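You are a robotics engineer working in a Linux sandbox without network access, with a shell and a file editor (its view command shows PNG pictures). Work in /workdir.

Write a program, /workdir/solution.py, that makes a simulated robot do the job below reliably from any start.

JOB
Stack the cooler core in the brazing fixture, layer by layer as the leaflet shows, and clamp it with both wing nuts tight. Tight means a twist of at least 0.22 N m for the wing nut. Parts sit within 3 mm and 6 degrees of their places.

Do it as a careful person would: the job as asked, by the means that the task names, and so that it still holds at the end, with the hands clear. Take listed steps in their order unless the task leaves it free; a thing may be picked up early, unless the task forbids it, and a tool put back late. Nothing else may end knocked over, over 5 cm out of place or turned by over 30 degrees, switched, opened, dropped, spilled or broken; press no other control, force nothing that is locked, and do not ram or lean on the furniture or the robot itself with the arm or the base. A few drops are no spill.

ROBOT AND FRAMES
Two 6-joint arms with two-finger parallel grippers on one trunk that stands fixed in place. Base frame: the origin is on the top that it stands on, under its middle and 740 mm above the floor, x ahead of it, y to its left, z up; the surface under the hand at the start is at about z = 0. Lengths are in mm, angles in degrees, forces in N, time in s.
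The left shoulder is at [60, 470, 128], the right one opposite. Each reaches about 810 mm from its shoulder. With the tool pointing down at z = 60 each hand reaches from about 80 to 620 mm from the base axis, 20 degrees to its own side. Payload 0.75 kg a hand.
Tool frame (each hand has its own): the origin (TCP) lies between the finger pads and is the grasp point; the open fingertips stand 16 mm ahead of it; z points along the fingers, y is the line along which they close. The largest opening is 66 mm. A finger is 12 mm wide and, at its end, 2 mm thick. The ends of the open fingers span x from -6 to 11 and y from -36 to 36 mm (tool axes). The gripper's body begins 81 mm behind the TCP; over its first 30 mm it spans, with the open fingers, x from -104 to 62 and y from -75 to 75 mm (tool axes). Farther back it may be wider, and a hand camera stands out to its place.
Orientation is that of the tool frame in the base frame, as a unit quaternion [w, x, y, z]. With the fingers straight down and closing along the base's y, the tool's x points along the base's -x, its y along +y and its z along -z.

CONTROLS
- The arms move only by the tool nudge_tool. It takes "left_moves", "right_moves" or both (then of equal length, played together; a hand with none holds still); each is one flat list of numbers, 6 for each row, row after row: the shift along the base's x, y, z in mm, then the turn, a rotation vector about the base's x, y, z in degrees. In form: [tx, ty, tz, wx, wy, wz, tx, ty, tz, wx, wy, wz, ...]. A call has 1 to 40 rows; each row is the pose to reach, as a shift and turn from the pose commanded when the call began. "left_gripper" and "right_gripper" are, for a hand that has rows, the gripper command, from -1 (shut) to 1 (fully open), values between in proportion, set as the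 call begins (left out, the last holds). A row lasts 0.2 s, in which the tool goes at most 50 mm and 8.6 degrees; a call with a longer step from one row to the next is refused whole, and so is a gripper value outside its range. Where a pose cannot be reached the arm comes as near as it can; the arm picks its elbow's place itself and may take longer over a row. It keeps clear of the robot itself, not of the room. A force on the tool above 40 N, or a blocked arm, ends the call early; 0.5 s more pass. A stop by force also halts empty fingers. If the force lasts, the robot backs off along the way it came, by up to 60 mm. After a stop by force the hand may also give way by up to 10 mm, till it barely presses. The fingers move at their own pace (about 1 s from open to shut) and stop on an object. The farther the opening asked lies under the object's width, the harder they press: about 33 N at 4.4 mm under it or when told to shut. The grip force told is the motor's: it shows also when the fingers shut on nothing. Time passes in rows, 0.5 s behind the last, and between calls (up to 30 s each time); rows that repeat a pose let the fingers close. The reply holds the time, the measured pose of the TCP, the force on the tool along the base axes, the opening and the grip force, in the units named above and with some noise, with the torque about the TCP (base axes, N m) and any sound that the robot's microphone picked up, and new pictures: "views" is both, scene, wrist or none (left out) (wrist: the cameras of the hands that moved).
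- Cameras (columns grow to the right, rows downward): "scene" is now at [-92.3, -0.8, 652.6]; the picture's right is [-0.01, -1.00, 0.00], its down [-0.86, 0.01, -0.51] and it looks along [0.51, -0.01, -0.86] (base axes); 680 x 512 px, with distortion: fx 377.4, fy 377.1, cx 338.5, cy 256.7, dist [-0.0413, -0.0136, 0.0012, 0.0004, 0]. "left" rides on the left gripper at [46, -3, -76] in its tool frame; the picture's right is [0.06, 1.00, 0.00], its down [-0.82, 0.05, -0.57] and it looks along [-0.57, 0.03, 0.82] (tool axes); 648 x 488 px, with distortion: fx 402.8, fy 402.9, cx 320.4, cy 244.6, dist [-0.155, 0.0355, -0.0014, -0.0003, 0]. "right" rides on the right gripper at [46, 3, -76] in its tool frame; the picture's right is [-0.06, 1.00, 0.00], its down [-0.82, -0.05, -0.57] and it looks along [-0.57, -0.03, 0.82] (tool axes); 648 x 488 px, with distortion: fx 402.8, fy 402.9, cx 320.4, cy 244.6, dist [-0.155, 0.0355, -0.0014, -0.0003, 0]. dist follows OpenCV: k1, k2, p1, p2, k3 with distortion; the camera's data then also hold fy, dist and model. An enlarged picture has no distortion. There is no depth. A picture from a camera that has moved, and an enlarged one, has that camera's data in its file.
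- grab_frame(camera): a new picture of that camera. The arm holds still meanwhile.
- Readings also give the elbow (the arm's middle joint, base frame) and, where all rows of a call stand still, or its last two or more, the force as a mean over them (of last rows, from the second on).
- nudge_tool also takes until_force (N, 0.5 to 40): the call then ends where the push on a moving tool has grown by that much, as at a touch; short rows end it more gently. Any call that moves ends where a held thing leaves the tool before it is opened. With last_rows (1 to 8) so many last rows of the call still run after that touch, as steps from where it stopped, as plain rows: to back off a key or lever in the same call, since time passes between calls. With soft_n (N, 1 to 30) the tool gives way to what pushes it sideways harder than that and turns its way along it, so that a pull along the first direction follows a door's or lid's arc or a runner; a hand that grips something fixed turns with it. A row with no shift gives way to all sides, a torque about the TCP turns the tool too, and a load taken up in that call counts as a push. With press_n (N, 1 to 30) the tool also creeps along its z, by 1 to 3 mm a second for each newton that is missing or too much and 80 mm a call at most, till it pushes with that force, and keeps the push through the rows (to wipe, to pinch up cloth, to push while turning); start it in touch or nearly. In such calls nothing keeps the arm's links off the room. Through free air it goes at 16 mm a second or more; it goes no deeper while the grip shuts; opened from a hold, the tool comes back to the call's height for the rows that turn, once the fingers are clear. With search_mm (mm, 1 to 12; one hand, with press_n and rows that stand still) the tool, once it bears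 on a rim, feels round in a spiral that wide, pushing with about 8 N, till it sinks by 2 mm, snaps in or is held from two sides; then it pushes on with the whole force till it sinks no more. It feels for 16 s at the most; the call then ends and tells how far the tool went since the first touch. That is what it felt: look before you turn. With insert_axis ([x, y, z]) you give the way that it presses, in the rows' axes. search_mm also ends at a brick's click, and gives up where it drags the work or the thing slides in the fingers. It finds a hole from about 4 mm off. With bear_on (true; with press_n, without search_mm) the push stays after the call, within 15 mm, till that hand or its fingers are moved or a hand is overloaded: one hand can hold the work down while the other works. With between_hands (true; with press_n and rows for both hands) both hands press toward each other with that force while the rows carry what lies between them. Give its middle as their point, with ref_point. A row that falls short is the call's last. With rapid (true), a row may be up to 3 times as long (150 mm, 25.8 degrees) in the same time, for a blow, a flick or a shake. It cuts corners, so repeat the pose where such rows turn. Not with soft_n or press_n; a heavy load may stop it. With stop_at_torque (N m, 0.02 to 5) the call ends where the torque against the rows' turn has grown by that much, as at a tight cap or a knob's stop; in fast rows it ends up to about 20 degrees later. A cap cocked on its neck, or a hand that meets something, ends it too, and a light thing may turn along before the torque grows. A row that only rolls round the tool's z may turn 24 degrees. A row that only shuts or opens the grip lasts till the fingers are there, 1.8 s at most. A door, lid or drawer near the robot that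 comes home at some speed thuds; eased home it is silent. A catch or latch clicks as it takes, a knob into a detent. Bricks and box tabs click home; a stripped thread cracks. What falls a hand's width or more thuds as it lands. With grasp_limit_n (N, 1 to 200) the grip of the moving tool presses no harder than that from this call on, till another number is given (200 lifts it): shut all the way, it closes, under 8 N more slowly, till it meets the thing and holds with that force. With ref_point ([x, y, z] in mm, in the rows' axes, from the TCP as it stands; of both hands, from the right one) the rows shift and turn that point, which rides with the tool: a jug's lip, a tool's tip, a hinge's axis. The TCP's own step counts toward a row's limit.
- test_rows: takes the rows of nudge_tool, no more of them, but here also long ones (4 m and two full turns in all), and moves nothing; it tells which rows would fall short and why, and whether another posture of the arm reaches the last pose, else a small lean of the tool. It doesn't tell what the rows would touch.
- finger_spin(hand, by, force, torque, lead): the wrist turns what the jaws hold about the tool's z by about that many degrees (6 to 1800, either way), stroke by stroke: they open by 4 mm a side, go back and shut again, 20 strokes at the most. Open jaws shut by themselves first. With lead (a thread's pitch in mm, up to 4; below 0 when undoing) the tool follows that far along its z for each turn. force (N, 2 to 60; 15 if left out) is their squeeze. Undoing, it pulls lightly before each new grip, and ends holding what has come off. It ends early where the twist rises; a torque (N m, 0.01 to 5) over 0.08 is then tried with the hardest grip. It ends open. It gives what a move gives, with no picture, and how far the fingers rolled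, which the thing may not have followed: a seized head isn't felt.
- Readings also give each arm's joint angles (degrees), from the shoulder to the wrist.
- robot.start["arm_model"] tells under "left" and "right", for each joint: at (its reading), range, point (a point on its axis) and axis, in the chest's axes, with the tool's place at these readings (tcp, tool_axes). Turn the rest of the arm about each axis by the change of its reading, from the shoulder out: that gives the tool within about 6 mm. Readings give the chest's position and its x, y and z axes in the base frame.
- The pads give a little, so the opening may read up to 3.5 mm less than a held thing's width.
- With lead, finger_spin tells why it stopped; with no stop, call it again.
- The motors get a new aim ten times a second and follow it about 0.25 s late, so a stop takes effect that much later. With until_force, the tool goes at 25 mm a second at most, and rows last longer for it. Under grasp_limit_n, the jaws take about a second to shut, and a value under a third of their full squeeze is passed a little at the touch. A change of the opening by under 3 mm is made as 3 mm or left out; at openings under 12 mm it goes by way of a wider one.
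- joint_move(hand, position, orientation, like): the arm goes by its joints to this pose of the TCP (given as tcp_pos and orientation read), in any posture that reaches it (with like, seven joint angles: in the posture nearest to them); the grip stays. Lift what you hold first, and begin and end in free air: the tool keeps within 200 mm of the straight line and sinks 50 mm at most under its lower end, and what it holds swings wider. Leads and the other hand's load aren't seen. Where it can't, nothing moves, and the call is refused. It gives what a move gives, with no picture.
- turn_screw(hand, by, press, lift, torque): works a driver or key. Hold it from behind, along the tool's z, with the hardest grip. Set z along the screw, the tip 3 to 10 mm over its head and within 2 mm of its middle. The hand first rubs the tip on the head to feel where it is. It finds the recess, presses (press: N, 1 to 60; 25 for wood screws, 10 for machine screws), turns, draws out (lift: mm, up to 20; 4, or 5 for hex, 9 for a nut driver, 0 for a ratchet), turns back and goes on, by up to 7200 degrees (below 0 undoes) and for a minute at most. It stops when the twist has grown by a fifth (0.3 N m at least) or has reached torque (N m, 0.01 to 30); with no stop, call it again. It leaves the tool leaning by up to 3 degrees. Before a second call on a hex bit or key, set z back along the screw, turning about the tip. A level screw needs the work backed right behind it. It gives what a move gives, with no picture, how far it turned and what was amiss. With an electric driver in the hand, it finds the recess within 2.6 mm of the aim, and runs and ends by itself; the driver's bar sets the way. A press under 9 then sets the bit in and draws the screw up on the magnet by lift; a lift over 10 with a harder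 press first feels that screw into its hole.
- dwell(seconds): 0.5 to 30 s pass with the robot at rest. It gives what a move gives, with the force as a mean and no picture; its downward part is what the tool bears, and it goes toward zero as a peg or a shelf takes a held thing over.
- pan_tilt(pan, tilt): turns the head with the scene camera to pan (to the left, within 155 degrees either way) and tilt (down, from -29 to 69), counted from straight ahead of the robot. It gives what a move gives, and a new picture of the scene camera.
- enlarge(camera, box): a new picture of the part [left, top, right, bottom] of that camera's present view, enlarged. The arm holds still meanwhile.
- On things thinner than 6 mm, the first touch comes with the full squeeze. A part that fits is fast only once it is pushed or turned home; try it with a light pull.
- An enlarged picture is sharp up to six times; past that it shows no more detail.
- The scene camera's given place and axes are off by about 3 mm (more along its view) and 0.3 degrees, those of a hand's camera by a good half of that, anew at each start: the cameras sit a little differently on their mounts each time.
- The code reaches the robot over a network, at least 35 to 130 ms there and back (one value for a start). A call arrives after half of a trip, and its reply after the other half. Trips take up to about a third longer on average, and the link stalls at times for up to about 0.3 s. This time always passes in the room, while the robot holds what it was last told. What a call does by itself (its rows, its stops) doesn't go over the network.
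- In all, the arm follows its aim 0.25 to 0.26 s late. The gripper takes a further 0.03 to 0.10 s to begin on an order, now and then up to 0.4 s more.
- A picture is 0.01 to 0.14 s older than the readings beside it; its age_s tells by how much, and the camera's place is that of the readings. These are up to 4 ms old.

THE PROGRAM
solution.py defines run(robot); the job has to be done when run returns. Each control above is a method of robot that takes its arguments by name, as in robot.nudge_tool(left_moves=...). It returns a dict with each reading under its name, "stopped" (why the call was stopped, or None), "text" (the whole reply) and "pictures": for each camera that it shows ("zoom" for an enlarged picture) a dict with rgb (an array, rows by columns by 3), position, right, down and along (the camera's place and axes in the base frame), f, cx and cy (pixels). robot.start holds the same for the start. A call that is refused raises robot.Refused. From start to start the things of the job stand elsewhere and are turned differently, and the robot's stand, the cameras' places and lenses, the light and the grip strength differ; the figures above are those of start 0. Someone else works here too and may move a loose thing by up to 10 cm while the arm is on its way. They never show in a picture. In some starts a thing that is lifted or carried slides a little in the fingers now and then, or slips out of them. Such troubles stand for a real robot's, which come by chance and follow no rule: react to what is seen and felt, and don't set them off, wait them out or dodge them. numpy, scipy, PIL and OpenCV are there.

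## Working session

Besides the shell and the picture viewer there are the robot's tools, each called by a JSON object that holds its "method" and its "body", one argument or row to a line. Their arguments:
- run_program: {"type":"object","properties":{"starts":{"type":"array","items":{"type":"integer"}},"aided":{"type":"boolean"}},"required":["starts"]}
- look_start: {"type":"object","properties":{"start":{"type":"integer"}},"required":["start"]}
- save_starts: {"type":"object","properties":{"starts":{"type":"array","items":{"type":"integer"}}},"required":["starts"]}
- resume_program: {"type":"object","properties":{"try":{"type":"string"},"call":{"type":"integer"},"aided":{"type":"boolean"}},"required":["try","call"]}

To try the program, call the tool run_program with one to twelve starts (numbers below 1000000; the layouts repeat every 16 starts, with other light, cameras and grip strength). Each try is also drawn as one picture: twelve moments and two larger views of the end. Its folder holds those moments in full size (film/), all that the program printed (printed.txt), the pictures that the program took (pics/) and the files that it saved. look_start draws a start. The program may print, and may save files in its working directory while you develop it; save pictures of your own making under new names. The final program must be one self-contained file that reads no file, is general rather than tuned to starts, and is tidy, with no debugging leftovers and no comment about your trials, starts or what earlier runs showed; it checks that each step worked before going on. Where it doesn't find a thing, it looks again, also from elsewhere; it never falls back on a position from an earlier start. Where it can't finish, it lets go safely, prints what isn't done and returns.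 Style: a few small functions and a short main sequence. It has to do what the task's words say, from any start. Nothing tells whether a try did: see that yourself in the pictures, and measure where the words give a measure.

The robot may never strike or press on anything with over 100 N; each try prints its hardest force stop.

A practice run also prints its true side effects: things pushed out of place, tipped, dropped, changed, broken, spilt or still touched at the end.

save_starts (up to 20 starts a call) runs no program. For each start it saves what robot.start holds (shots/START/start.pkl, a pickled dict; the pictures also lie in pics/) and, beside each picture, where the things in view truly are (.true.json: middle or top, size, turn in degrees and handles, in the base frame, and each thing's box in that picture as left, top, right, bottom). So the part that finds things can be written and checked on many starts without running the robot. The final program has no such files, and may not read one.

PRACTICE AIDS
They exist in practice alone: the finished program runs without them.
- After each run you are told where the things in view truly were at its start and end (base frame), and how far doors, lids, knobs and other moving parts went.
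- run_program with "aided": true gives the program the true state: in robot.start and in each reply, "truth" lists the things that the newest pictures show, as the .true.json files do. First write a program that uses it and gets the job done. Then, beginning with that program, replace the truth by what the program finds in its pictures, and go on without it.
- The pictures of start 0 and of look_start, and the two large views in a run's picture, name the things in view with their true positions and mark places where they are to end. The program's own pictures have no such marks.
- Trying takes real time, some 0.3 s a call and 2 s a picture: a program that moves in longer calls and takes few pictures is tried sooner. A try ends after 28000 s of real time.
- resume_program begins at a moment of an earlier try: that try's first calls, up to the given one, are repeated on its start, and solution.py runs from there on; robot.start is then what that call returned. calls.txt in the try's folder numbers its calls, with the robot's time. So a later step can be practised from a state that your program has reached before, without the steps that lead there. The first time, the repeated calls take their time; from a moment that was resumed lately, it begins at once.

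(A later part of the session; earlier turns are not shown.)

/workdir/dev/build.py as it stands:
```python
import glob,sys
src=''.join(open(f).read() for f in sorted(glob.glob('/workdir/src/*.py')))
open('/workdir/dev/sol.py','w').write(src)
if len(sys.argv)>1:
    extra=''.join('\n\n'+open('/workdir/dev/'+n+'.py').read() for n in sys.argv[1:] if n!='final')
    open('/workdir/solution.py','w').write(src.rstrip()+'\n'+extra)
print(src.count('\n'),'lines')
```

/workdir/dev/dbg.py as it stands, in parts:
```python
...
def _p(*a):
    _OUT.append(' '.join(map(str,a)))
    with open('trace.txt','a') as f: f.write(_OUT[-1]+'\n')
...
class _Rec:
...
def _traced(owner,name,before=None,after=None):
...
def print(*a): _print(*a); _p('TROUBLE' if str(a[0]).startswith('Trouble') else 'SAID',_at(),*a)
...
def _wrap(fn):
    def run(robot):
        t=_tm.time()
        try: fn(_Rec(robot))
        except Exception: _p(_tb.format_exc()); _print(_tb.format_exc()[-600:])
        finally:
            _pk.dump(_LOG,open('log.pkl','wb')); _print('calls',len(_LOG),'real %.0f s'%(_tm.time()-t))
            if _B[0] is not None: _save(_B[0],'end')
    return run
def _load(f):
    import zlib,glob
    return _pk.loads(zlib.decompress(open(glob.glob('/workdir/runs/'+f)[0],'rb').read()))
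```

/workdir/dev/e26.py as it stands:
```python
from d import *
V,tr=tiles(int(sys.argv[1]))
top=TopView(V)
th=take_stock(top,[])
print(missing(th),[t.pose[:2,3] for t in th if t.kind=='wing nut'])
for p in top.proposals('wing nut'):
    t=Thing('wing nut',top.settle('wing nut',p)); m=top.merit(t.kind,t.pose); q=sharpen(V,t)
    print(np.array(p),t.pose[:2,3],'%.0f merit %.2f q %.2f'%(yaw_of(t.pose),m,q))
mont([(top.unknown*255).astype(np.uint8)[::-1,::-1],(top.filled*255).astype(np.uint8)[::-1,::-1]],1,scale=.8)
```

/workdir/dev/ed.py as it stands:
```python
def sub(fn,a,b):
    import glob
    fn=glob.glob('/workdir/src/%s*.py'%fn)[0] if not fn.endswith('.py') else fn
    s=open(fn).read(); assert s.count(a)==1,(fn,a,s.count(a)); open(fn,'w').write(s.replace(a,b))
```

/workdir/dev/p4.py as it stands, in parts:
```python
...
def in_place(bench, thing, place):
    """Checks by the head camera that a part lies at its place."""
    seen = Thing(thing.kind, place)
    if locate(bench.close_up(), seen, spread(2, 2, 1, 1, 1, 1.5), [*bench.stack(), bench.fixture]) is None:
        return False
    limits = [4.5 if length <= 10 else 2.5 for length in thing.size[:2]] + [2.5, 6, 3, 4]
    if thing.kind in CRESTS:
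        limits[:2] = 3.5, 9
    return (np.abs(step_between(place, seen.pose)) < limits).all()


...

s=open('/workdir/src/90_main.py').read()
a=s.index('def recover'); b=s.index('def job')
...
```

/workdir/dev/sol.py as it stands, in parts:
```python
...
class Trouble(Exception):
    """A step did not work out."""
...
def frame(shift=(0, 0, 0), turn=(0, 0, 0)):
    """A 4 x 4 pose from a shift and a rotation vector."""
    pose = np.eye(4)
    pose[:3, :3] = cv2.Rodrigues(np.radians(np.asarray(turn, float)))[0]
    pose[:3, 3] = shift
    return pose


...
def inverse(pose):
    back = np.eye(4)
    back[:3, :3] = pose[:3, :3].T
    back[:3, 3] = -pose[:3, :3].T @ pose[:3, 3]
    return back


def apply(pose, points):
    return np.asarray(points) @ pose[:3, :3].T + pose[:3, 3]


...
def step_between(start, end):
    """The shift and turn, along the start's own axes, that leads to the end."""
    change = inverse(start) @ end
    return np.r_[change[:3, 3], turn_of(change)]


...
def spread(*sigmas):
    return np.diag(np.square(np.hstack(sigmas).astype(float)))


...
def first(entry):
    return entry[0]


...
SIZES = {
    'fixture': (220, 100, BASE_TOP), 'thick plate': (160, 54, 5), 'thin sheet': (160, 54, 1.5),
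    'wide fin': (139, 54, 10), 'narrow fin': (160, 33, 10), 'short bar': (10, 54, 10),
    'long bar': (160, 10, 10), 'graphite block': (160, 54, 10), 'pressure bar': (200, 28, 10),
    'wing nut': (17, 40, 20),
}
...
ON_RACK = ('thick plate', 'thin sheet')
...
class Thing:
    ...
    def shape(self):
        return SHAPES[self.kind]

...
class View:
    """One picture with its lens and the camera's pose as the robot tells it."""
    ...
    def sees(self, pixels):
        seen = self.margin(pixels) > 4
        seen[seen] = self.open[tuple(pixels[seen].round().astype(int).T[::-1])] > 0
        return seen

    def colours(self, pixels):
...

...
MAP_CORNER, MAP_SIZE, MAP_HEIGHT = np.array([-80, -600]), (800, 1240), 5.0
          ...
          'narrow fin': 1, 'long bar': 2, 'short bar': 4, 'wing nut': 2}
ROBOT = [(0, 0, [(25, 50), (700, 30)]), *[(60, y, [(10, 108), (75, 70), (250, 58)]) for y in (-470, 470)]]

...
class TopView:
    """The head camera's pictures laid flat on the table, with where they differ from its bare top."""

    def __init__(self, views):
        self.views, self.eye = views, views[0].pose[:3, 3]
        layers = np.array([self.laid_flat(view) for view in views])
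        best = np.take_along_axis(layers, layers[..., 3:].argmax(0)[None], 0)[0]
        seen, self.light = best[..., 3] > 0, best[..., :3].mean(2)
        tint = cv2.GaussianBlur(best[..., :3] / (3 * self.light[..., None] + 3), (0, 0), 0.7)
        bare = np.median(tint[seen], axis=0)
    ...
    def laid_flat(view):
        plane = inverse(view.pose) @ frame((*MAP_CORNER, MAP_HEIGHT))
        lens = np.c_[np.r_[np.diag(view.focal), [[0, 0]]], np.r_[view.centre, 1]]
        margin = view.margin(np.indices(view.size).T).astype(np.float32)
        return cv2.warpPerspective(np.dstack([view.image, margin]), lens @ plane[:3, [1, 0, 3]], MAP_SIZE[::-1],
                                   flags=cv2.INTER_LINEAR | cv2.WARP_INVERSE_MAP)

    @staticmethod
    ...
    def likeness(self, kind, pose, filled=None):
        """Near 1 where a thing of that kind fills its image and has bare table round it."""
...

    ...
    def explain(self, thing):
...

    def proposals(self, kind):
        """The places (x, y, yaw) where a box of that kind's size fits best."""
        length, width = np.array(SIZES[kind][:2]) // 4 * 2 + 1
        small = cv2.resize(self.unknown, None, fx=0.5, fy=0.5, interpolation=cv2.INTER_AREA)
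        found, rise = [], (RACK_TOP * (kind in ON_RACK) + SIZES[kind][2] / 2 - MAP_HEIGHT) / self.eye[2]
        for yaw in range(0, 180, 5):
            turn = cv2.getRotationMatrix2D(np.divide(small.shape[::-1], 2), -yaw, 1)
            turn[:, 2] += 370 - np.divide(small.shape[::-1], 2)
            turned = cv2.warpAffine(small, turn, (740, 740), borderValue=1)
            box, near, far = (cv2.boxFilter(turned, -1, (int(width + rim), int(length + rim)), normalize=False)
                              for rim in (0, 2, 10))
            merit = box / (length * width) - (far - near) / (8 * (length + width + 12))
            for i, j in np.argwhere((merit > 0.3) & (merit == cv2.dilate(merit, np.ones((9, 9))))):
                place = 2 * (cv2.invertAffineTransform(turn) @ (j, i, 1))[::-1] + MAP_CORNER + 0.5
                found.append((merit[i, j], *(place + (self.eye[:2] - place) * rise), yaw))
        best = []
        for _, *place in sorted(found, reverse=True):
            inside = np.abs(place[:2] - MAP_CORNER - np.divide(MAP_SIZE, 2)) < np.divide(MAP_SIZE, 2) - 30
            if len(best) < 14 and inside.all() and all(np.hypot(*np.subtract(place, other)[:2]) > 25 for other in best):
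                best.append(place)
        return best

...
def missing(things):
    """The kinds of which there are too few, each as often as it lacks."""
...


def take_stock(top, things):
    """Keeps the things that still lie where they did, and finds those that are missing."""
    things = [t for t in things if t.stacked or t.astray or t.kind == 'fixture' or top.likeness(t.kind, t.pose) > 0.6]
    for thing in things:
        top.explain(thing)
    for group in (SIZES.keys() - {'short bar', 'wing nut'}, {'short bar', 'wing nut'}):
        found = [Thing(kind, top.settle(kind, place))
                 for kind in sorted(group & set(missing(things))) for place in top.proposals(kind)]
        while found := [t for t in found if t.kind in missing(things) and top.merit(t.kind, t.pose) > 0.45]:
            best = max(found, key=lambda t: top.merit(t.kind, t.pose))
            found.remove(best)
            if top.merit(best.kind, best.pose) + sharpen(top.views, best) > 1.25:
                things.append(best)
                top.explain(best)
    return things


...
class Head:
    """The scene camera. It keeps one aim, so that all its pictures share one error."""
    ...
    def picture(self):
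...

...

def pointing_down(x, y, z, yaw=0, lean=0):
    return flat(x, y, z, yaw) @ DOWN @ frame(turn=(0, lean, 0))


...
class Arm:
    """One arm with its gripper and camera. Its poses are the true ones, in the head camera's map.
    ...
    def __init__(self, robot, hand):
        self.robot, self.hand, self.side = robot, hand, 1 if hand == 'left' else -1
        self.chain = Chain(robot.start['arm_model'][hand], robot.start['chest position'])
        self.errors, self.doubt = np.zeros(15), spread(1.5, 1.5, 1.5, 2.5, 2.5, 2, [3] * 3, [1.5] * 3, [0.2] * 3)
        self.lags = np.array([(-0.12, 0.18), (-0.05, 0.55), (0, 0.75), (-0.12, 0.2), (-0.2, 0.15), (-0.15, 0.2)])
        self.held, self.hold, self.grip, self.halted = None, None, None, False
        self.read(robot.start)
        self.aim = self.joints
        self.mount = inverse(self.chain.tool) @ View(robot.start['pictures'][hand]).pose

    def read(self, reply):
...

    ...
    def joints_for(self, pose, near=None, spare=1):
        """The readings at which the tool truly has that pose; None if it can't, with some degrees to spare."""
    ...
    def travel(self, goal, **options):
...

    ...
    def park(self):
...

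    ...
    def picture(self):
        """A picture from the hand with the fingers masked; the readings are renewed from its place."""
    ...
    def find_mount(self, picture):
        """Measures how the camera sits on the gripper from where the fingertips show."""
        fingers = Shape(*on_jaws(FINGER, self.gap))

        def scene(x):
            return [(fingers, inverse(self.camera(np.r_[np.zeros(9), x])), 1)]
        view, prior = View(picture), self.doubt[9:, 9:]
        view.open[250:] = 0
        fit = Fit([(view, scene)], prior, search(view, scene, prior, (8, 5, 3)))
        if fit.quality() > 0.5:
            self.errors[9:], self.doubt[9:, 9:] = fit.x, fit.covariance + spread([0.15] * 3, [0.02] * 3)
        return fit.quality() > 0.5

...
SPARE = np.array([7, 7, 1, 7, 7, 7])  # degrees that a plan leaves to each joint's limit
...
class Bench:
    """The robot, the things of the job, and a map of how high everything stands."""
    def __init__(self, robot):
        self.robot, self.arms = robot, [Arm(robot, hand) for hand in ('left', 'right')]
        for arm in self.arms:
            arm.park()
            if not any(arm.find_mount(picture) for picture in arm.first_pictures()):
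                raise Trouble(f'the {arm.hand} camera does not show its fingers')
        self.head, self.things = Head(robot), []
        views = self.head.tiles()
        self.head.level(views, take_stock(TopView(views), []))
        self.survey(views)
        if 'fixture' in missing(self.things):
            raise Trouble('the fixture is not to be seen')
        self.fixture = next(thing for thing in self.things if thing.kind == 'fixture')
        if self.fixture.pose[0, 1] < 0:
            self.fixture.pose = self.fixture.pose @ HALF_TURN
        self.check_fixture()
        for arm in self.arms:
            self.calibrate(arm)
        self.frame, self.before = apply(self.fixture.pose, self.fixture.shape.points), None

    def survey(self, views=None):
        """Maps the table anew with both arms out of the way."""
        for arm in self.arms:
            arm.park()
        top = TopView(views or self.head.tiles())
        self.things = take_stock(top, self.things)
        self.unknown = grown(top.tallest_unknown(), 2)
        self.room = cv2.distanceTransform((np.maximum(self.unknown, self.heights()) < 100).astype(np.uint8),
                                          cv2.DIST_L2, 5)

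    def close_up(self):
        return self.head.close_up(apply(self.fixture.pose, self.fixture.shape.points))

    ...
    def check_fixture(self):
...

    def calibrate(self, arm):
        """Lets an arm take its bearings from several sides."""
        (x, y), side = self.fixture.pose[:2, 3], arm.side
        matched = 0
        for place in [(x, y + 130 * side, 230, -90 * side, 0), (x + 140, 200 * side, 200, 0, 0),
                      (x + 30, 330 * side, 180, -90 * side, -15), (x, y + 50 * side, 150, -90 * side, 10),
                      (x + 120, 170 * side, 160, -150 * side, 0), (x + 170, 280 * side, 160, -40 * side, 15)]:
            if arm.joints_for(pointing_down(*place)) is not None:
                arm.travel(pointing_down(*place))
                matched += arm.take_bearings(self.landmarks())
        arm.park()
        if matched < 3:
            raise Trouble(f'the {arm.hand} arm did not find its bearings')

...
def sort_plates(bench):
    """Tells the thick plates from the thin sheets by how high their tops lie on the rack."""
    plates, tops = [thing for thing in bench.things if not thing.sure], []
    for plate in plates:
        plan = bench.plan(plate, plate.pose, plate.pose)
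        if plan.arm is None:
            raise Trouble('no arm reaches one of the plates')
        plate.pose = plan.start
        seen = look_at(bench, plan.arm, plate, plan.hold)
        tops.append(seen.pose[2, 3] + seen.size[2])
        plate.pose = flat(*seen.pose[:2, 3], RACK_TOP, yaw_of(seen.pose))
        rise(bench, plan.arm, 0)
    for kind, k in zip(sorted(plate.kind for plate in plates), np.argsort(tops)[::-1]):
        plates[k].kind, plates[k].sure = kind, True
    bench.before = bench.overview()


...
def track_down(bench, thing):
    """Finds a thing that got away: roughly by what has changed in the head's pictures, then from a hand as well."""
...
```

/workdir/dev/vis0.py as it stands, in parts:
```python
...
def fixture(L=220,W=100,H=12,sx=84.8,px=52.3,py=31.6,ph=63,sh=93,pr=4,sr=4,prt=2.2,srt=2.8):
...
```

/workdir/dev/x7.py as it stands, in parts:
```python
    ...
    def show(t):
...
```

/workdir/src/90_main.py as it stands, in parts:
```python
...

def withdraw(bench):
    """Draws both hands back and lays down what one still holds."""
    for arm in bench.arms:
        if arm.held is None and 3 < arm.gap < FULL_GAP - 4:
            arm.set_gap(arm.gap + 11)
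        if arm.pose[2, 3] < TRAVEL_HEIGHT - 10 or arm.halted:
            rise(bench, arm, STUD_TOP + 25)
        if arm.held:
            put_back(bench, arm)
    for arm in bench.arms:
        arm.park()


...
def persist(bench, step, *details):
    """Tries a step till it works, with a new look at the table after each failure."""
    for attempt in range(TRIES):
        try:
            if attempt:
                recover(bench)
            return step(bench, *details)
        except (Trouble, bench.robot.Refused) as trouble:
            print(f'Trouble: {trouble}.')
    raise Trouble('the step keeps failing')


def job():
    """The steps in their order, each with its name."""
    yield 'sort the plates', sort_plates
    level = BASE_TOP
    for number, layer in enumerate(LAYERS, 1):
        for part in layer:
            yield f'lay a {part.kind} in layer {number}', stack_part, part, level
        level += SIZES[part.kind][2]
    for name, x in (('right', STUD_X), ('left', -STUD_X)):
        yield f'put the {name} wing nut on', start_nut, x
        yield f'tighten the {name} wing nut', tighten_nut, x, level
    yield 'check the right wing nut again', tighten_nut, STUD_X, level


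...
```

View /workdir/v.png

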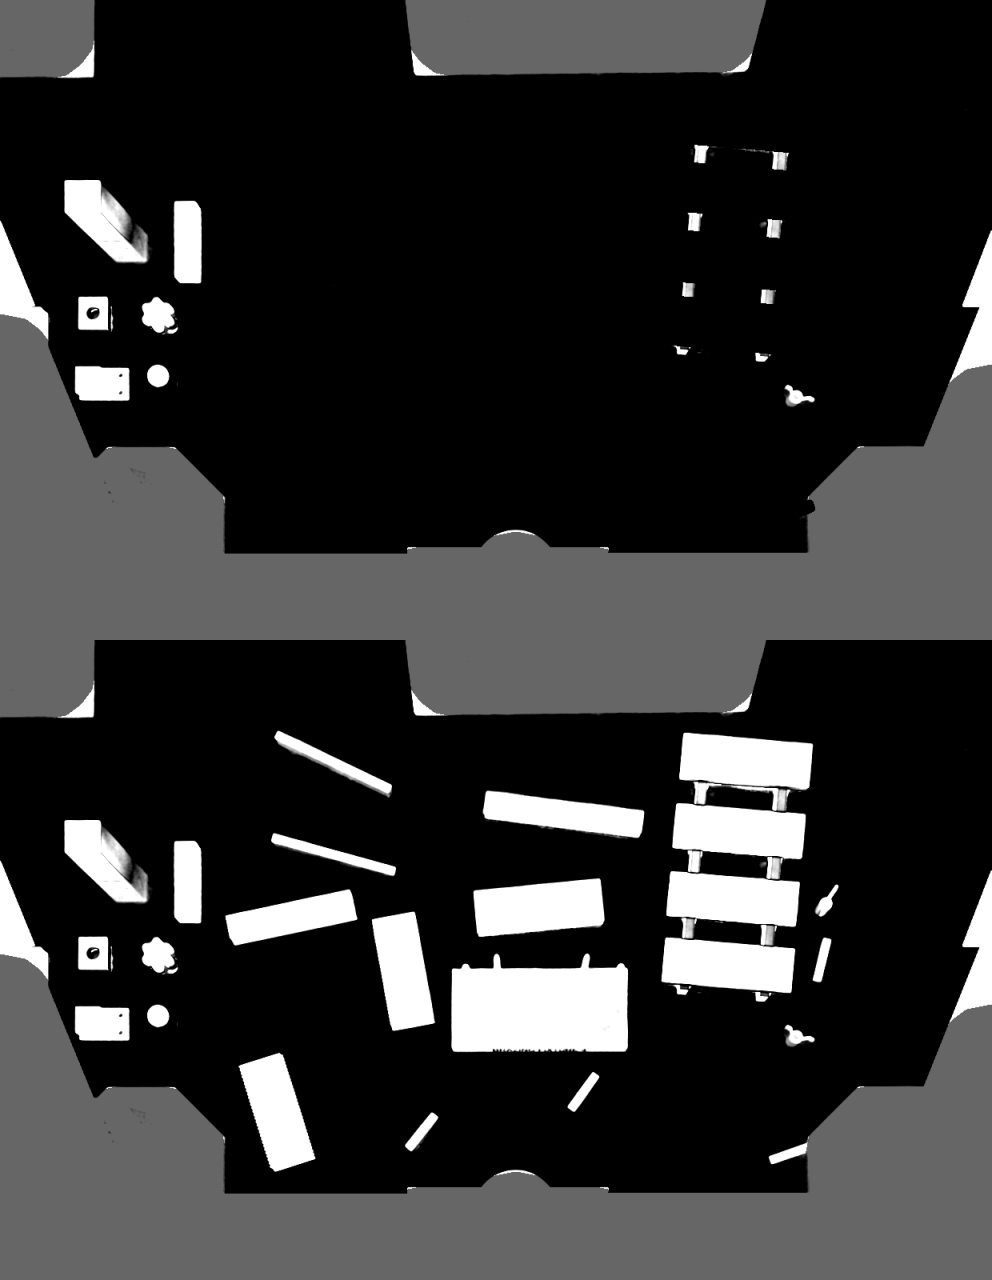

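```bash
cd /workdir/dev; cat > p10.py <<'EOF'
from ed import sub
sub('40','''        plane = inverse(view.pose) @ frame((*MAP_CORNER, MAP_HEIGHT))
        lens = np.c_[np.r_[np.diag(view.focal), [[0, 0]]], np.r_[view.centre, 1]]
        margin = view.margin(np.indices(view.size).T).astype(np.float32)
        return cv2.warpPerspective(np.dstack([view.image, margin]), lens @ plane[:3, [1, 0, 3]], MAP_SIZE[::-1],
                                   flags=cv2.INTER_LINEAR | cv2.WARP_INVERSE_MAP)
''','''        """A view's colours at each place of the map, and how far inside the picture the place lies."""
        places = np.dstack([*np.indices(MAP_SIZE), np.zeros(MAP_SIZE)]) + (*MAP_CORNER, MAP_HEIGHT)
        pixels = view.pixels(apply(inverse(view.pose), places))
        return np.dstack([view.colours(pixels), np.float32(view.margin(pixels) * view.sees(pixels))])
''')
sub('40','"""The head camera\'s pictures laid flat','"""A camera\'s pictures laid flat')
sub('40','''    """Keeps the things that still lie where they did, and finds those that are missing."""
    things = [t for t in things if t.stacked or t.astray or t.kind == 'fixture' or top.likeness(t.kind, t.pose) > 0.6]
    for thing in things:
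        top.explain(thing)
    for group in (SIZES.keys() - {'short bar', 'wing nut'}, {'short bar', 'wing nut'}):
''','''    """Adds those things to a list that it lacks and that show in a top view, the big ones first."""
    for thing in things:
        top.explain(thing)
    for group in (SIZES.keys() - SMALL, SMALL, SMALL):
''')
sub('40',"ROBOT = [(0, 0","SMALL = {'short bar', 'wing nut'}\nROBOT = [(0, 0")
sub('40','len(best) < 14','len(best) < 20')
sub('50','''        self.errors, self.doubt = np.zeros(15), spread(1.5, 1.5, 1.5, 2.5, 2.5, 2, [3] * 3, [1.5] * 3, [0.2] * 3)
''','''        self.errors, self.doubt = np.zeros(15), FIRST_DOUBT
''')
sub('50','''

def pointing_down''','''FIRST_DOUBT = spread(1.5, 1.5, 1.5, 2.5, 2.5, 2, [3] * 3, [1.5] * 3, [0.2] * 3)


def pointing_down''')
sub('50','''        view, prior = View(picture), self.doubt[9:, 9:]
''','''        self.errors, self.doubt = np.zeros(15), FIRST_DOUBT.copy()
        view, prior = View(picture), self.doubt[9:, 9:]
''')
sub('60','''        self.robot, self.arms = robot, [Arm(robot, hand) for hand in ('left', 'right')]
        for arm in self.arms:
''','''        self.robot, self.arms = robot, [Arm(robot, hand) for hand in ('left', 'right')]
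        self.head, self.things, self.fixture, self.frame, self.before = None, [], None, None, None
        self.unknown, self.room = np.zeros(MAP_SIZE), np.full(MAP_SIZE, np.inf)

    def set_up(self):
        """Maps the table and ties both arms to that map."""
        for arm in self.arms:
''')
sub('60','''        self.head, self.things = Head(robot), []
''','''        self.head, self.things, self.fixture = Head(self.robot), [], None
''')
sub('60','''        self.frame, self.before = apply(self.fixture.pose, self.fixture.shape.points), None
''','''        self.frame = apply(self.fixture.pose, self.fixture.shape.points)
''')
sub('60','''        self.things = take_stock(top, self.things)
''','''        self.things = take_stock(top, [thing for thing in self.things if thing.stacked or thing.astray
                                       or thing is self.fixture or top.likeness(thing.kind, thing.pose) > 0.6])
''')
sub('60','''    def close_up(self):
''','''    def look_around(self):
        """Looks from above, with the hands' cameras, for the things that the head does not show."""
        for arm in self.arms:
            for x, y, yaw in ((200, 330, 0), (420, 400, 0), (480, 150, 0), (250, 30, 0), (330, 300, -180)):
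                pose = pointing_down(x, y * arm.side, 220, yaw * arm.side, 15)
                if missing(self.things) and arm.joints_for(pose, spare=SPARE) is not None:
                    arm.travel(pose)
                    take_stock(TopView([arm.picture()]), self.things)
            arm.park()

    def close_up(self):
''')
sub('60','if arm.joints_for(pointing_down(*place)) is not None:','if arm.joints_for(pointing_down(*place), spare=SPARE) is not None:')
sub('90','''    withdraw(bench)
    for thing in bench.things:
        if thing.astray:
            track_down(bench, thing)
    bench.survey()
    bench.check_fixture()
''','''    """Clears the hands and finds out anew where everything lies."""
    withdraw(bench)
    for thing in bench.things:
        if thing.astray:
            track_down(bench, thing)
    if bench.fixture:
        bench.survey()
        bench.check_fixture()
        bench.look_around()
''')
sub('90','''    yield 'sort the plates', sort_plates
''','''    yield 'find the things', Bench.set_up
    yield 'sort the plates', sort_plates
''')
s=open('/workdir/src/90_main.py').read()
s=s[:s.index('def run(robot)')]+'''def run(robot):
    bench, steps = Bench(robot), list(job())
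    while steps and persist(bench, *steps[0][1:]):
        steps.pop(0)
    persist(bench, withdraw)
    if steps:
        print(f'Giving up. Not done: {"; ".join(step[0] for step in steps)}.')
    else:
        print('The core is stacked and both wing nuts are tight.')
'''
open('/workdir/src/90_main.py','w').write(s)
sub('90','''    """Tries a step till it works, with a new look at the table after each failure."""''','''    """Tries a step again and again, with a new look at the table after each failure. Tells whether it worked."""''')
sub('90','''            return step(bench, *details)
''','''            step(bench, *details)
            return True
''')
sub('90','''    raise Trouble('the step keeps failing')
''','''    return False
''')
sub('70','''    plates, tops = [thing for thing in bench.things if not thing.sure], []
''','''    if set(ON_RACK) & set(missing(bench.things)):
        raise Trouble('one of the plates is not to be seen')
    plates, tops = [thing for thing in bench.things if thing.kind in ON_RACK], []
''')
EOF
python3 p10.py; python3 build.py; time python3 e26.py 5 | head -1; grep -n "Bench" dbg.py
```

```text
1741 lines
[] [array([ 385.64, -389.62]), array([ 220.92, -353.09])]
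58:    b=Bench.__new__(Bench); b.__dict__.update(D['rest']); b.robot=robot; b.things=[]
66:_traced(Bench,'survey',lambda b,*a:_B.__setitem__(0,b),lambda r,b,*a:_p('survey',_at(),'missing',missing(b.things)))
real	0m12.813s
user	0m13.038s
sys	0m0.524s
```

```bash
cd /workdir/dev; cat > x10.py <<'EOF'
def _try_look(r,b):
    keep=list(b.things); gone=[next(t for t in keep if t.kind==k) for k in('wing nut','short bar','long bar','wide fin')]
    b.things=[t for t in keep if t not in gone]; b.look_around()
    for t in gone:
        c=[u for u in b.things if u.kind==t.kind]
        if c:
            u=min(c,key=lambda u:np.linalg.norm(u.pose[:3,3]-t.pose[:3,3])); _p('LOOK',t.kind,t.pose[:3,3],step_between(t.pose,u.pose))
    _p('LOOK missing',missing(b.things)); b.things=keep
_traced(Bench,'set_up',None,_try_look)
run=_wrap(run)
EOF
python3 build.py dbg x10
```

```text
1741 lines
```

{"method": "run_program", "body": {
  "starts": [48,53]
}}

```text
start 48: the program ran to its end; ended at 2135 s after 978 calls; force stops 0; side effects: none; picture: runs/030_start48/film.png
truly, at the start (base frame, mm): thick side plate middle [502.0, -165.0, 15.0], turned -90.0 degrees; short bar middle [570.0, -140.0, 5.0], turned 46.0 degrees; short bar middle [128.0, -176.0, 5.0], turned -37.0 degrees; wide fin middle [321.0, 310.0, 5.0], turned -93.0 degrees; thin parting sheet middle [417.0, -165.0, 13.0], turned -90.0 degrees; long bar middle [513.0, 241.0, 5.0], turned -87.0 degrees; long bar middle [474.0, 468.0, 5.0], turned 2.0 degrees; narrow fin middle [423.0, 344.0, 5.0], turned -109.0 degrees; thin parting sheet middle [332.0, -165.0, 13.0], turned -90.0 degrees; short bar middle [260.0, 240.0, 5.0], turned 16.0 degrees; short bar middle [414.0, 182.0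, 5.0], turned -53.0 degrees; wide fin middle [119.0, 282.0, 5.0], turned -96.0 degrees; thick side plate middle [247.0, -165.0, 15.0], turned -90.0 degrees; graphite block middle [404.0, 48.0, 5.0], turned -90.0 degrees; pressure bar middle [499.0, 44.0, 5.0], turned -80.0 degrees; wing nut middle [387.0, -440.0, 10.0], turned 47.0 degrees
truly, at the end (base frame, mm): thick side plate middle [261.0, 70.0, 52.0], turned 90.0 degrees; short bar middle [261.0, 144.0, 45.0], turned -90.0 degrees; short bar middle [260.0, -6.0, 45.0], turned 89.0 degrees; wide fin middle [260.0, 69.0, 45.0], turned 90.0 degrees; thin parting sheet middle [260.0, 70.0, 39.0], turned 90.0 degrees; long bar middle [283.0, 69.0, 33.0], turned -90.0 degrees; long bar middle [239.0, 70.0, 33.0], turned -90.0 degrees; narrow fin middle [261.0, 69.0, 33.0], turned 90.0 degrees; thin parting sheet middle [260.0, 70.0, 28.0], turned 90.0 degrees; short bar middle [260.0, 145.0, 22.0], turned 90.0 degrees; short bar middle [260.0, -6.0, 22.0], turned 89.0 degrees; wide fin middle [260.0, 69.0, 22.0], turned 90.0 degrees; thick side plate middle [260.0, 69.0, 14.0], turned 90.0 degrees; graphite block middle [260.0, 70.0, 60.0], turned 90.0 degrees; pressure bar middle [260.0, 70.0, 70.0], turned 90.0 degrees; wing nut middle [260.0, 155.0, 85.0], turned -117.0 degrees
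Trouble: the long bar slipped out of the left hand.
Trouble: the left hand met something 8 mm too early.
Trouble: the left hand met something 7 mm too early.
Trouble: the wing nut is not where it was.
The core is stacked and both wing nuts are tight.
calls 979 real 1927 s

start 53: the program ran to its end; ended at 1162 s after 553 calls; force stops 0; side effects: none; picture: runs/030_start53/film.png
truly, at the start (base frame, mm): thick side plate middle [564.0, -285.0, 15.0], turned -95.0 degrees; short bar middle [321.0, -383.0, 5.0], turned 76.0 degrees; short bar middle [79.0, -344.0, 5.0], turned -161.0 degrees; wide fin middle [311.0, 142.0, 5.0], turned -170.0 degrees; thin parting sheet middle [479.0, -278.0, 13.0], turned -95.0 degrees; long bar middle [572.0, 230.0, 5.0], turned -116.0 degrees; long bar middle [455.0, 229.0, 5.0], turned -106.0 degrees; narrow fin middle [380.0, 284.0, 5.0], turned -78.0 degrees; thin parting sheet middle [395.0, -270.0, 13.0], turned -95.0 degrees; short bar middle [106.0, 118.0, 5.0], turned 52.0 degrees; short bar middle [156.0, -85.0, 5.0], turned 54.0 degrees; wide fin middle [133.0, 301.0, 5.0], turned 18.0 degrees; thick side plate middle [310.0, -263.0, 15.0], turned -95.0 degrees; graphite block middle [389.0, -29.0, 5.0], turned -85.0 degrees; pressure bar middle [507.0, -60.0, 5.0], turned -97.0 degrees; wing nut middle [224.0, -350.0, 10.0], turned -117.0 degrees
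truly, at the end (base frame, mm): thick side plate middle [564.0, -285.0, 15.0], turned -95.0 degrees; short bar middle [260.0, -106.0, 22.0], turned -90.0 degrees; short bar middle [79.0, -344.0, 5.0], turned -161.0 degrees; wide fin middle [260.0, -31.0, 45.0], turned 90.0 degrees; thin parting sheet middle [260.0, -30.0, 39.0], turned 90.0 degrees; long bar middle [237.0, -32.0, 33.0], turned 90.0 degrees; thin parting sheet middle [259.0, -31.0, 28.0], turned 90.0 degrees; short bar middle [260.0, 44.0, 22.0], turned 90.0 degrees; short bar middle [260.0, -106.0, 45.0], turned -90.0 degrees; wide fin middle [261.0, -31.0, 22.0], turned -90.0 degrees; thick side plate middle [260.0, -29.0, 15.0], turned 90.0 degrees; graphite block middle [389.0, -29.0, 5.0], turned -85.0 degrees; pressure bar middle [507.0, -60.0, 5.0], turned -97.0 degrees; wing nut middle [224.0, -350.0, 10.0], turned -117.0 degrees; wing nut middle [390.0, -387.0, 10.0], turned -28.0 degrees; foot plate middle [245.0, 522.0, 8.0], turned -90.0 degrees
Trouble: the long bar does not lie in its place.
Trouble: the right hand met something 11 mm too early.
Trouble: the right hand met something 13 mm too early.
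Trouble: the right hand met something 10 mm too early.
Trouble: the right hand met something 11 mm too early.
Trouble: the right hand met something 14 mm too early.
Trouble: the right hand met something 13 mm too early.
Giving up. Not done: lay a short bar in layer 6; lay a thick plate in layer 7; lay a graphite block in layer 8; lay a pressure bar in layer 9; put the right wing nut on; tighten the right wing nut; put the left wing nut on; tighten the left wing nut; check the right wing nut again.
calls 554 real 1040 s
```

```bash
cd /workdir/runs; grep -E "^==|take |TROUBLE|LOOK|hunt|tracked|survey|stopped" 030_start48/trace.txt | cut -c1-190; echo; grep -E "^==|take |TROUBLE|LOOK|hunt|tracked|survey|stopped" 030_start53/trace.txt | cut -c1-190
```

```text
survey @13 t16 missing []
LOOK wing nut [ 553.8 -307.4    0. ] [   0.3   -0.     0.    -0.    -0.  -178.6]
LOOK short bar [261.1 238.3   0. ] [0.6 1.5 0.  0.  0.  0.7]
LOOK long bar [514.2 239.3   0. ] [-0.7 -2.6  0.   0.   0.  -0.1]
LOOK wide fin [120.3 280.3   0. ] [1.2 0.5 0.  0.  0.  0.4]
LOOK missing []
== thick plate @100 t238
 take right thick plate [ 248.2 -165.9   12. ] yaw 90 hold [ 0.   0.  -1.6] lean 5 cost 0.3  to [261.   68.3  18. ] @100 t238
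== short bar @136 t307
 take left short bar [414.9 180.1   0. ] yaw 127 hold [0.  0.  1.5] lean 0 cost 0.0  to [261.2  -6.2  21. ] @136 t307
== wide fin @164 t369
 take left wide fin [120.3 280.3   0. ] yaw 84 hold [0.  0.  1.5] lean 0 cost 0.0  to [261.   73.9  21. ] @164 t369
== short bar @193 t430
 take left short bar [261.1 238.3   0. ] yaw 16 hold [0.  0.  2.4] lean 10 cost 1.0  to [260.9 142.5  20.9] @193 t430
== thin sheet @224 t489
 take right thin sheet [ 333.1 -166.9   12. ] yaw 90 hold [ 0.   0.  -2.6] lean 5 cost 0.3  to [261.1  68.3  34. ] @224 t489
== long bar @261 t562
 take left long bar [514.2 239.3   0. ] yaw 93 hold [0.  0.  4.5] lean 0 cost 0.0  to [282.6  68.3  32.5] @261 t562
  @271 nudge_tool stopped: stopped in row 7 (left hand): the held thing left the tool; the commanded pose is now the measured one stopped in row 7 (left hand): the held thing left the tool; 
TROUBLE @271 t582 Trouble: the long bar slipped out of the left hand.
  hunt long bar [540.9 240.2   5. ] ypr [-86.5   0.    0. ] @278 t592
  hunt long bar [537.1 241.4   5. ] ypr [-88.6   0.    0. ] @285 t612
  tracked long bar [536.7 241.3   5. ] ypr [-88.4   0.    0. ] @285 t612
survey @294 t638 missing []
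== long bar @295 t638
 take left long bar [536.7 241.3   0. ] yaw -88 hold [0.  0.  4.5] lean 0 cost 0.0  to [282.6  68.3  32.4] @295 t638
== narrow fin @323 t693
 take left narrow fin [423.6 342.6   0. ] yaw 71 hold [0. 0. 3.] lean 0 cost 0.0  to [253.6  68.2  32.4] @323 t693
== long bar @348 t746
 take left long bar [476.5 466.3   0. ] yaw 2 hold [0.  0.  4.5] lean 0 cost 0.0  to [239.9  68.2  32.4] @357 t773
== thin sheet @397 t843
 take right thin sheet [ 418.3 -166.9   12. ] yaw 90 hold [ 0.   0.  -2.6] lean 5 cost 0.3  to [261.1  68.3  45.4] @397 t843
== short bar @433 t913
 take right short bar [ 128.5 -178.     0. ] yaw 143 hold [0.  0.  1.5] lean 0 cost 0.0  to [261.2  -6.3  43.9] @433 t913
== wide fin @470 t990
 take left wide fin [321.1 307.7   0. ] yaw 87 hold [0.  0.  1.5] lean 0 cost 0.0  to [261.   73.8  43.9] @470 t990
== short bar @499 t1050
 take right short bar [ 571.7 -142.3    0. ] yaw 46 hold [0.  0.  3.7] lean 25 cost 17.5  to [140.   0.   0.] @499 t1050
 take left short bar [140.8   0.1   0. ] yaw 180 hold [0.  0.  1.5] lean 0 cost 0.0  to [260.9 142.4  43.8] @521 t1106
TROUBLE @549 t1167 Trouble: the left hand met something 8 mm too early.
  @557 nudge_tool stopped: None left hand out of reach, approached as far as the arm can: row 1 (row 1: the arm would meet the robot's body; short by 5.0 mm and 1.0 degrees)
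survey @572 t1207 missing []
== short bar @573 t1207
 take left short bar [140.5  -1.2   0. ] yaw 180 hold [0.  0.  1.5] lean 0 cost 0.0  to [261.1 142.4  43.8] @573 t1207
TROUBLE @601 t1267 Trouble: the left hand met something 7 mm too early.
survey @622 t1304 missing []
== short bar @623 t1304
 take left short bar [141.   -3.5   0. ] yaw 180 hold [0.  0.  1.5] lean 0 cost 0.0  to [261.1 142.4  43.7] @623 t1304
== thick plate @661 t1379
 take right thick plate [ 503.  -166.9   12. ] yaw 90 hold [ 0.   0.  -1.6] lean 5 cost 0.3  to [261.2  68.2  55.8] @661 t1379
== graphite block @696 t1448
 take left graphite block [405.1  46.2   0. ] yaw 90 hold [0.  0.  1.5] lean 0 cost 0.0  to [261.2  68.2  58.8] @696 t1448
== pressure bar @728 t1510
 take left pressure bar [500.5  42.2   0. ] yaw 100 hold [35.   0.   1.9] lean 5 cost 5.0 SLIDE to [373.2 169.5   0. ] @728 t1510
 take left pressure bar [371.6 169.8   0. ] yaw 100 hold [0.  0.  1.5] lean 0 cost 0.0  to [261.2  68.3  68.8] @742 t1550
== nut @770 t1601
 take right wing nut [ 553.8 -307.4    0. ] yaw 72 hold [-4.1  0.   4. ] lean 0 cost 0.1  to [261.3 -16.5  80.9] @770 t1601
TROUBLE @775 t1610 Trouble: the wing nut is not where it was.
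survey @787 t1623 missing []
== nut @788 t1623
 take right wing nut [ 485.  -323.5    0. ] yaw 56 hold [-4.1  0.   4. ] lean 0 cost 0.1  to [261.5 -16.6  81. ] @788 t1623
== tighten @808 t1668
  @850 nudge_tool stopped: stopped in row 10 (right hand): the torque grew by the amount asked; the commanded pose is now the measured one stopped in row 10 (right hand): the torque grew by 
== nut @860 t1830
 take right wing nut [ 388.3 -442.8    0. ] yaw 137 hold [-4.1  0.   4.4] lean 5 cost 4.5  to [140.   0.   0.] @860 t1830
 take left wing nut [139.7  -0.5   0. ] yaw 0 hold [-4.1  0.   4. ] lean 0 cost 0.1  to [261.7 152.9  80.7] @878 t1872
== tighten @904 t1928
  @943 nudge_tool stopped: stopped in row 16 (left hand): the torque grew by the amount asked; the commanded pose is now the measured one stopped in row 16 (left hand): the torque grew by th
== tighten @953 t2077
  @968 nudge_tool stopped: stopped in row 8 (right hand): the torque grew by the amount asked; the commanded pose is now the measured one stopped in row 8 (right hand): the torque grew by th

survey @12 t15 missing []
LOOK wing nut [ 384.9 -388.8    0. ] [0.7 0.8 0.  0.  0.  1.1]
LOOK short bar [101.  116.5   0. ] [-0.8  0.7  0.   0.   0.  -1.8]
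LOOK long bar [449.4 227.5   0. ] [ 2.7  0.4  0.   0.   0.  -0. ]
LOOK wide fin [127.9 300.5   0. ] [ 1.9 -0.4  0.   0.   0.   0.1]
LOOK missing []
== thick plate @100 t245
 take right thick plate [ 305.6 -263.6   12. ] yaw 85 hold [ 0.  0. -2.] lean 0 cost 0.0  to [254.9 -31.5  17.9] @100 t245
== short bar @133 t310
 take right short bar [ 315.6 -384.4    0. ] yaw 76 hold [0.  0.  1.5] lean 0 cost 0.0  to [ 254.8 -106.    20.9] @133 t310
== wide fin @164 t371
 take left wide fin [127.9 300.5   0. ] yaw 18 hold [0.  0.  1.5] lean 0 cost 0.0  to [254.9 -25.9  20.9] @164 t371
== short bar @190 t428
 take left short bar [101.  116.5   0. ] yaw 51 hold [0.  0.  1.5] lean 0 cost 0.0  to [254.9  42.7  20.9] @190 t428
== thin sheet @218 t484
 take right thin sheet [ 390.  -271.9   12. ] yaw 85 hold [ 0.  0. -3.] lean 0 cost 0.0  to [254.9 -31.5  33.9] @218 t484
== long bar @247 t542
 take left long bar [449.4 227.5   0. ] yaw 75 hold [0.  0.  4.5] lean 0 cost 0.0  to [276.4 -31.5  32.4] @247 t542
TROUBLE @283 t610 Trouble: the long bar does not lie in its place.
  hunt long bar [276.2 -30.   33.6] ypr [-90.2   0.    0. ] @286 t611
  hunt long bar [276.  -31.5  33.4] ypr [-90.   0.   0.] @293 t633
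  tracked long bar [276.1 -31.4  33.2] ypr [-90.   0.  -0.] @293 t633
survey @302 t661 missing []
== long bar @303 t661
== narrow fin @305 t661
 take left narrow fin [374.4 282.3   0. ] yaw 102 hold [0. 0. 3.] lean 0 cost 0.0  to [247.4 -31.5  32.4] @305 t661
== long bar @331 t722
 take left long bar [565.7 227.9   0. ] yaw 64 hold [0.  0.  4.5] lean 0 cost 0.0  to [233.7 -31.5  32.4] @340 t751
== thin sheet @375 t822
 take right thin sheet [ 474.7 -279.6   12. ] yaw 85 hold [ 0.  0. -3.] lean 0 cost 0.0  to [254.9 -31.5  45.4] @375 t822
== short bar @406 t883
 take right short bar [150.7 -86.4   0. ] yaw 54 hold [0.  0.  1.5] lean 0 cost 0.0  to [ 254.8 -106.    43.9] @406 t883
== wide fin @439 t949
 take left wide fin [304.2 140.5   0. ] yaw 10 hold [0.  0.  1.5] lean 0 cost 0.0  to [254.9 -25.9  43.9] @439 t949
== short bar @464 t1002
 take right short bar [  73.2 -344.1    0. ] yaw 19 hold [0.  0.  1.9] lean 5 cost 5.2  to [140.   0.   0.] @464 t1002
  @468 nudge_tool stopped: None right hand out of reach, approached as far as the arm can: row 6 (row 6: the arm would meet the robot's body; short by 10.0 mm and 0.0 degrees)
TROUBLE @468 t1014 Trouble: the right hand met something 11 mm too early.
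survey @479 t1027 missing []
== short bar @480 t1027
 take right short bar [  73.2 -344.1    0. ] yaw 19 hold [0.  0.  1.9] lean 5 cost 5.2  to [140.   0.   0.] @480 t1027
  @484 nudge_tool stopped: None right hand out of reach, approached as far as the arm can: row 6 (row 6: the arm would meet the robot's body; short by 11.0 mm and 0.0 degrees)
TROUBLE @484 t1041 Trouble: the right hand met something 13 mm too early.
survey @495 t1054 missing []
== short bar @496 t1054
 take right short bar [  73.2 -344.1    0. ] yaw 19 hold [0.  0.  1.9] lean 5 cost 5.2  to [140.   0.   0.] @496 t1054
  @500 nudge_tool stopped: None right hand out of reach, approached as far as the arm can: row 6 (row 6: the arm would meet the robot's body; short by 9.0 mm and 0.0 degrees)
TROUBLE @500 t1068 Trouble: the right hand met something 10 mm too early.
survey @511 t1081 missing []
== short bar @512 t1081
 take right short bar [  73.2 -344.1    0. ] yaw 19 hold [0.  0.  1.9] lean 5 cost 5.2  to [140.   0.   0.] @512 t1081
  @516 nudge_tool stopped: None right hand out of reach, approached as far as the arm can: row 6 (row 6: the arm would meet the robot's body; short by 10.0 mm and 0.0 degrees)
TROUBLE @516 t1095 Trouble: the right hand met something 11 mm too early.
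survey @527 t1108 missing []
== short bar @528 t1108
 take right short bar [  73.2 -344.1    0. ] yaw 19 hold [0.  0.  1.9] lean 5 cost 5.2  to [140.   0.   0.] @528 t1108
  @532 nudge_tool stopped: None right hand out of reach, approached as far as the arm can: row 6 (row 6: the arm would meet the robot's body; short by 13.0 mm and 0.0 degrees)
TROUBLE @532 t1122 Trouble: the right hand met something 14 mm too early.
survey @543 t1135 missing []
== short bar @544 t1135
 take right short bar [  73.2 -344.1    0. ] yaw 19 hold [0.  0.  1.9] lean 5 cost 5.2  to [140.   0.   0.] @544 t1135
  @548 nudge_tool stopped: None right hand out of reach, approached as far as the arm can: row 6 (row 6: the arm would meet the robot's body; short by 13.0 mm and 0.0 degrees)
TROUBLE @548 t1149 Trouble: the right hand met something 13 mm too early.
```

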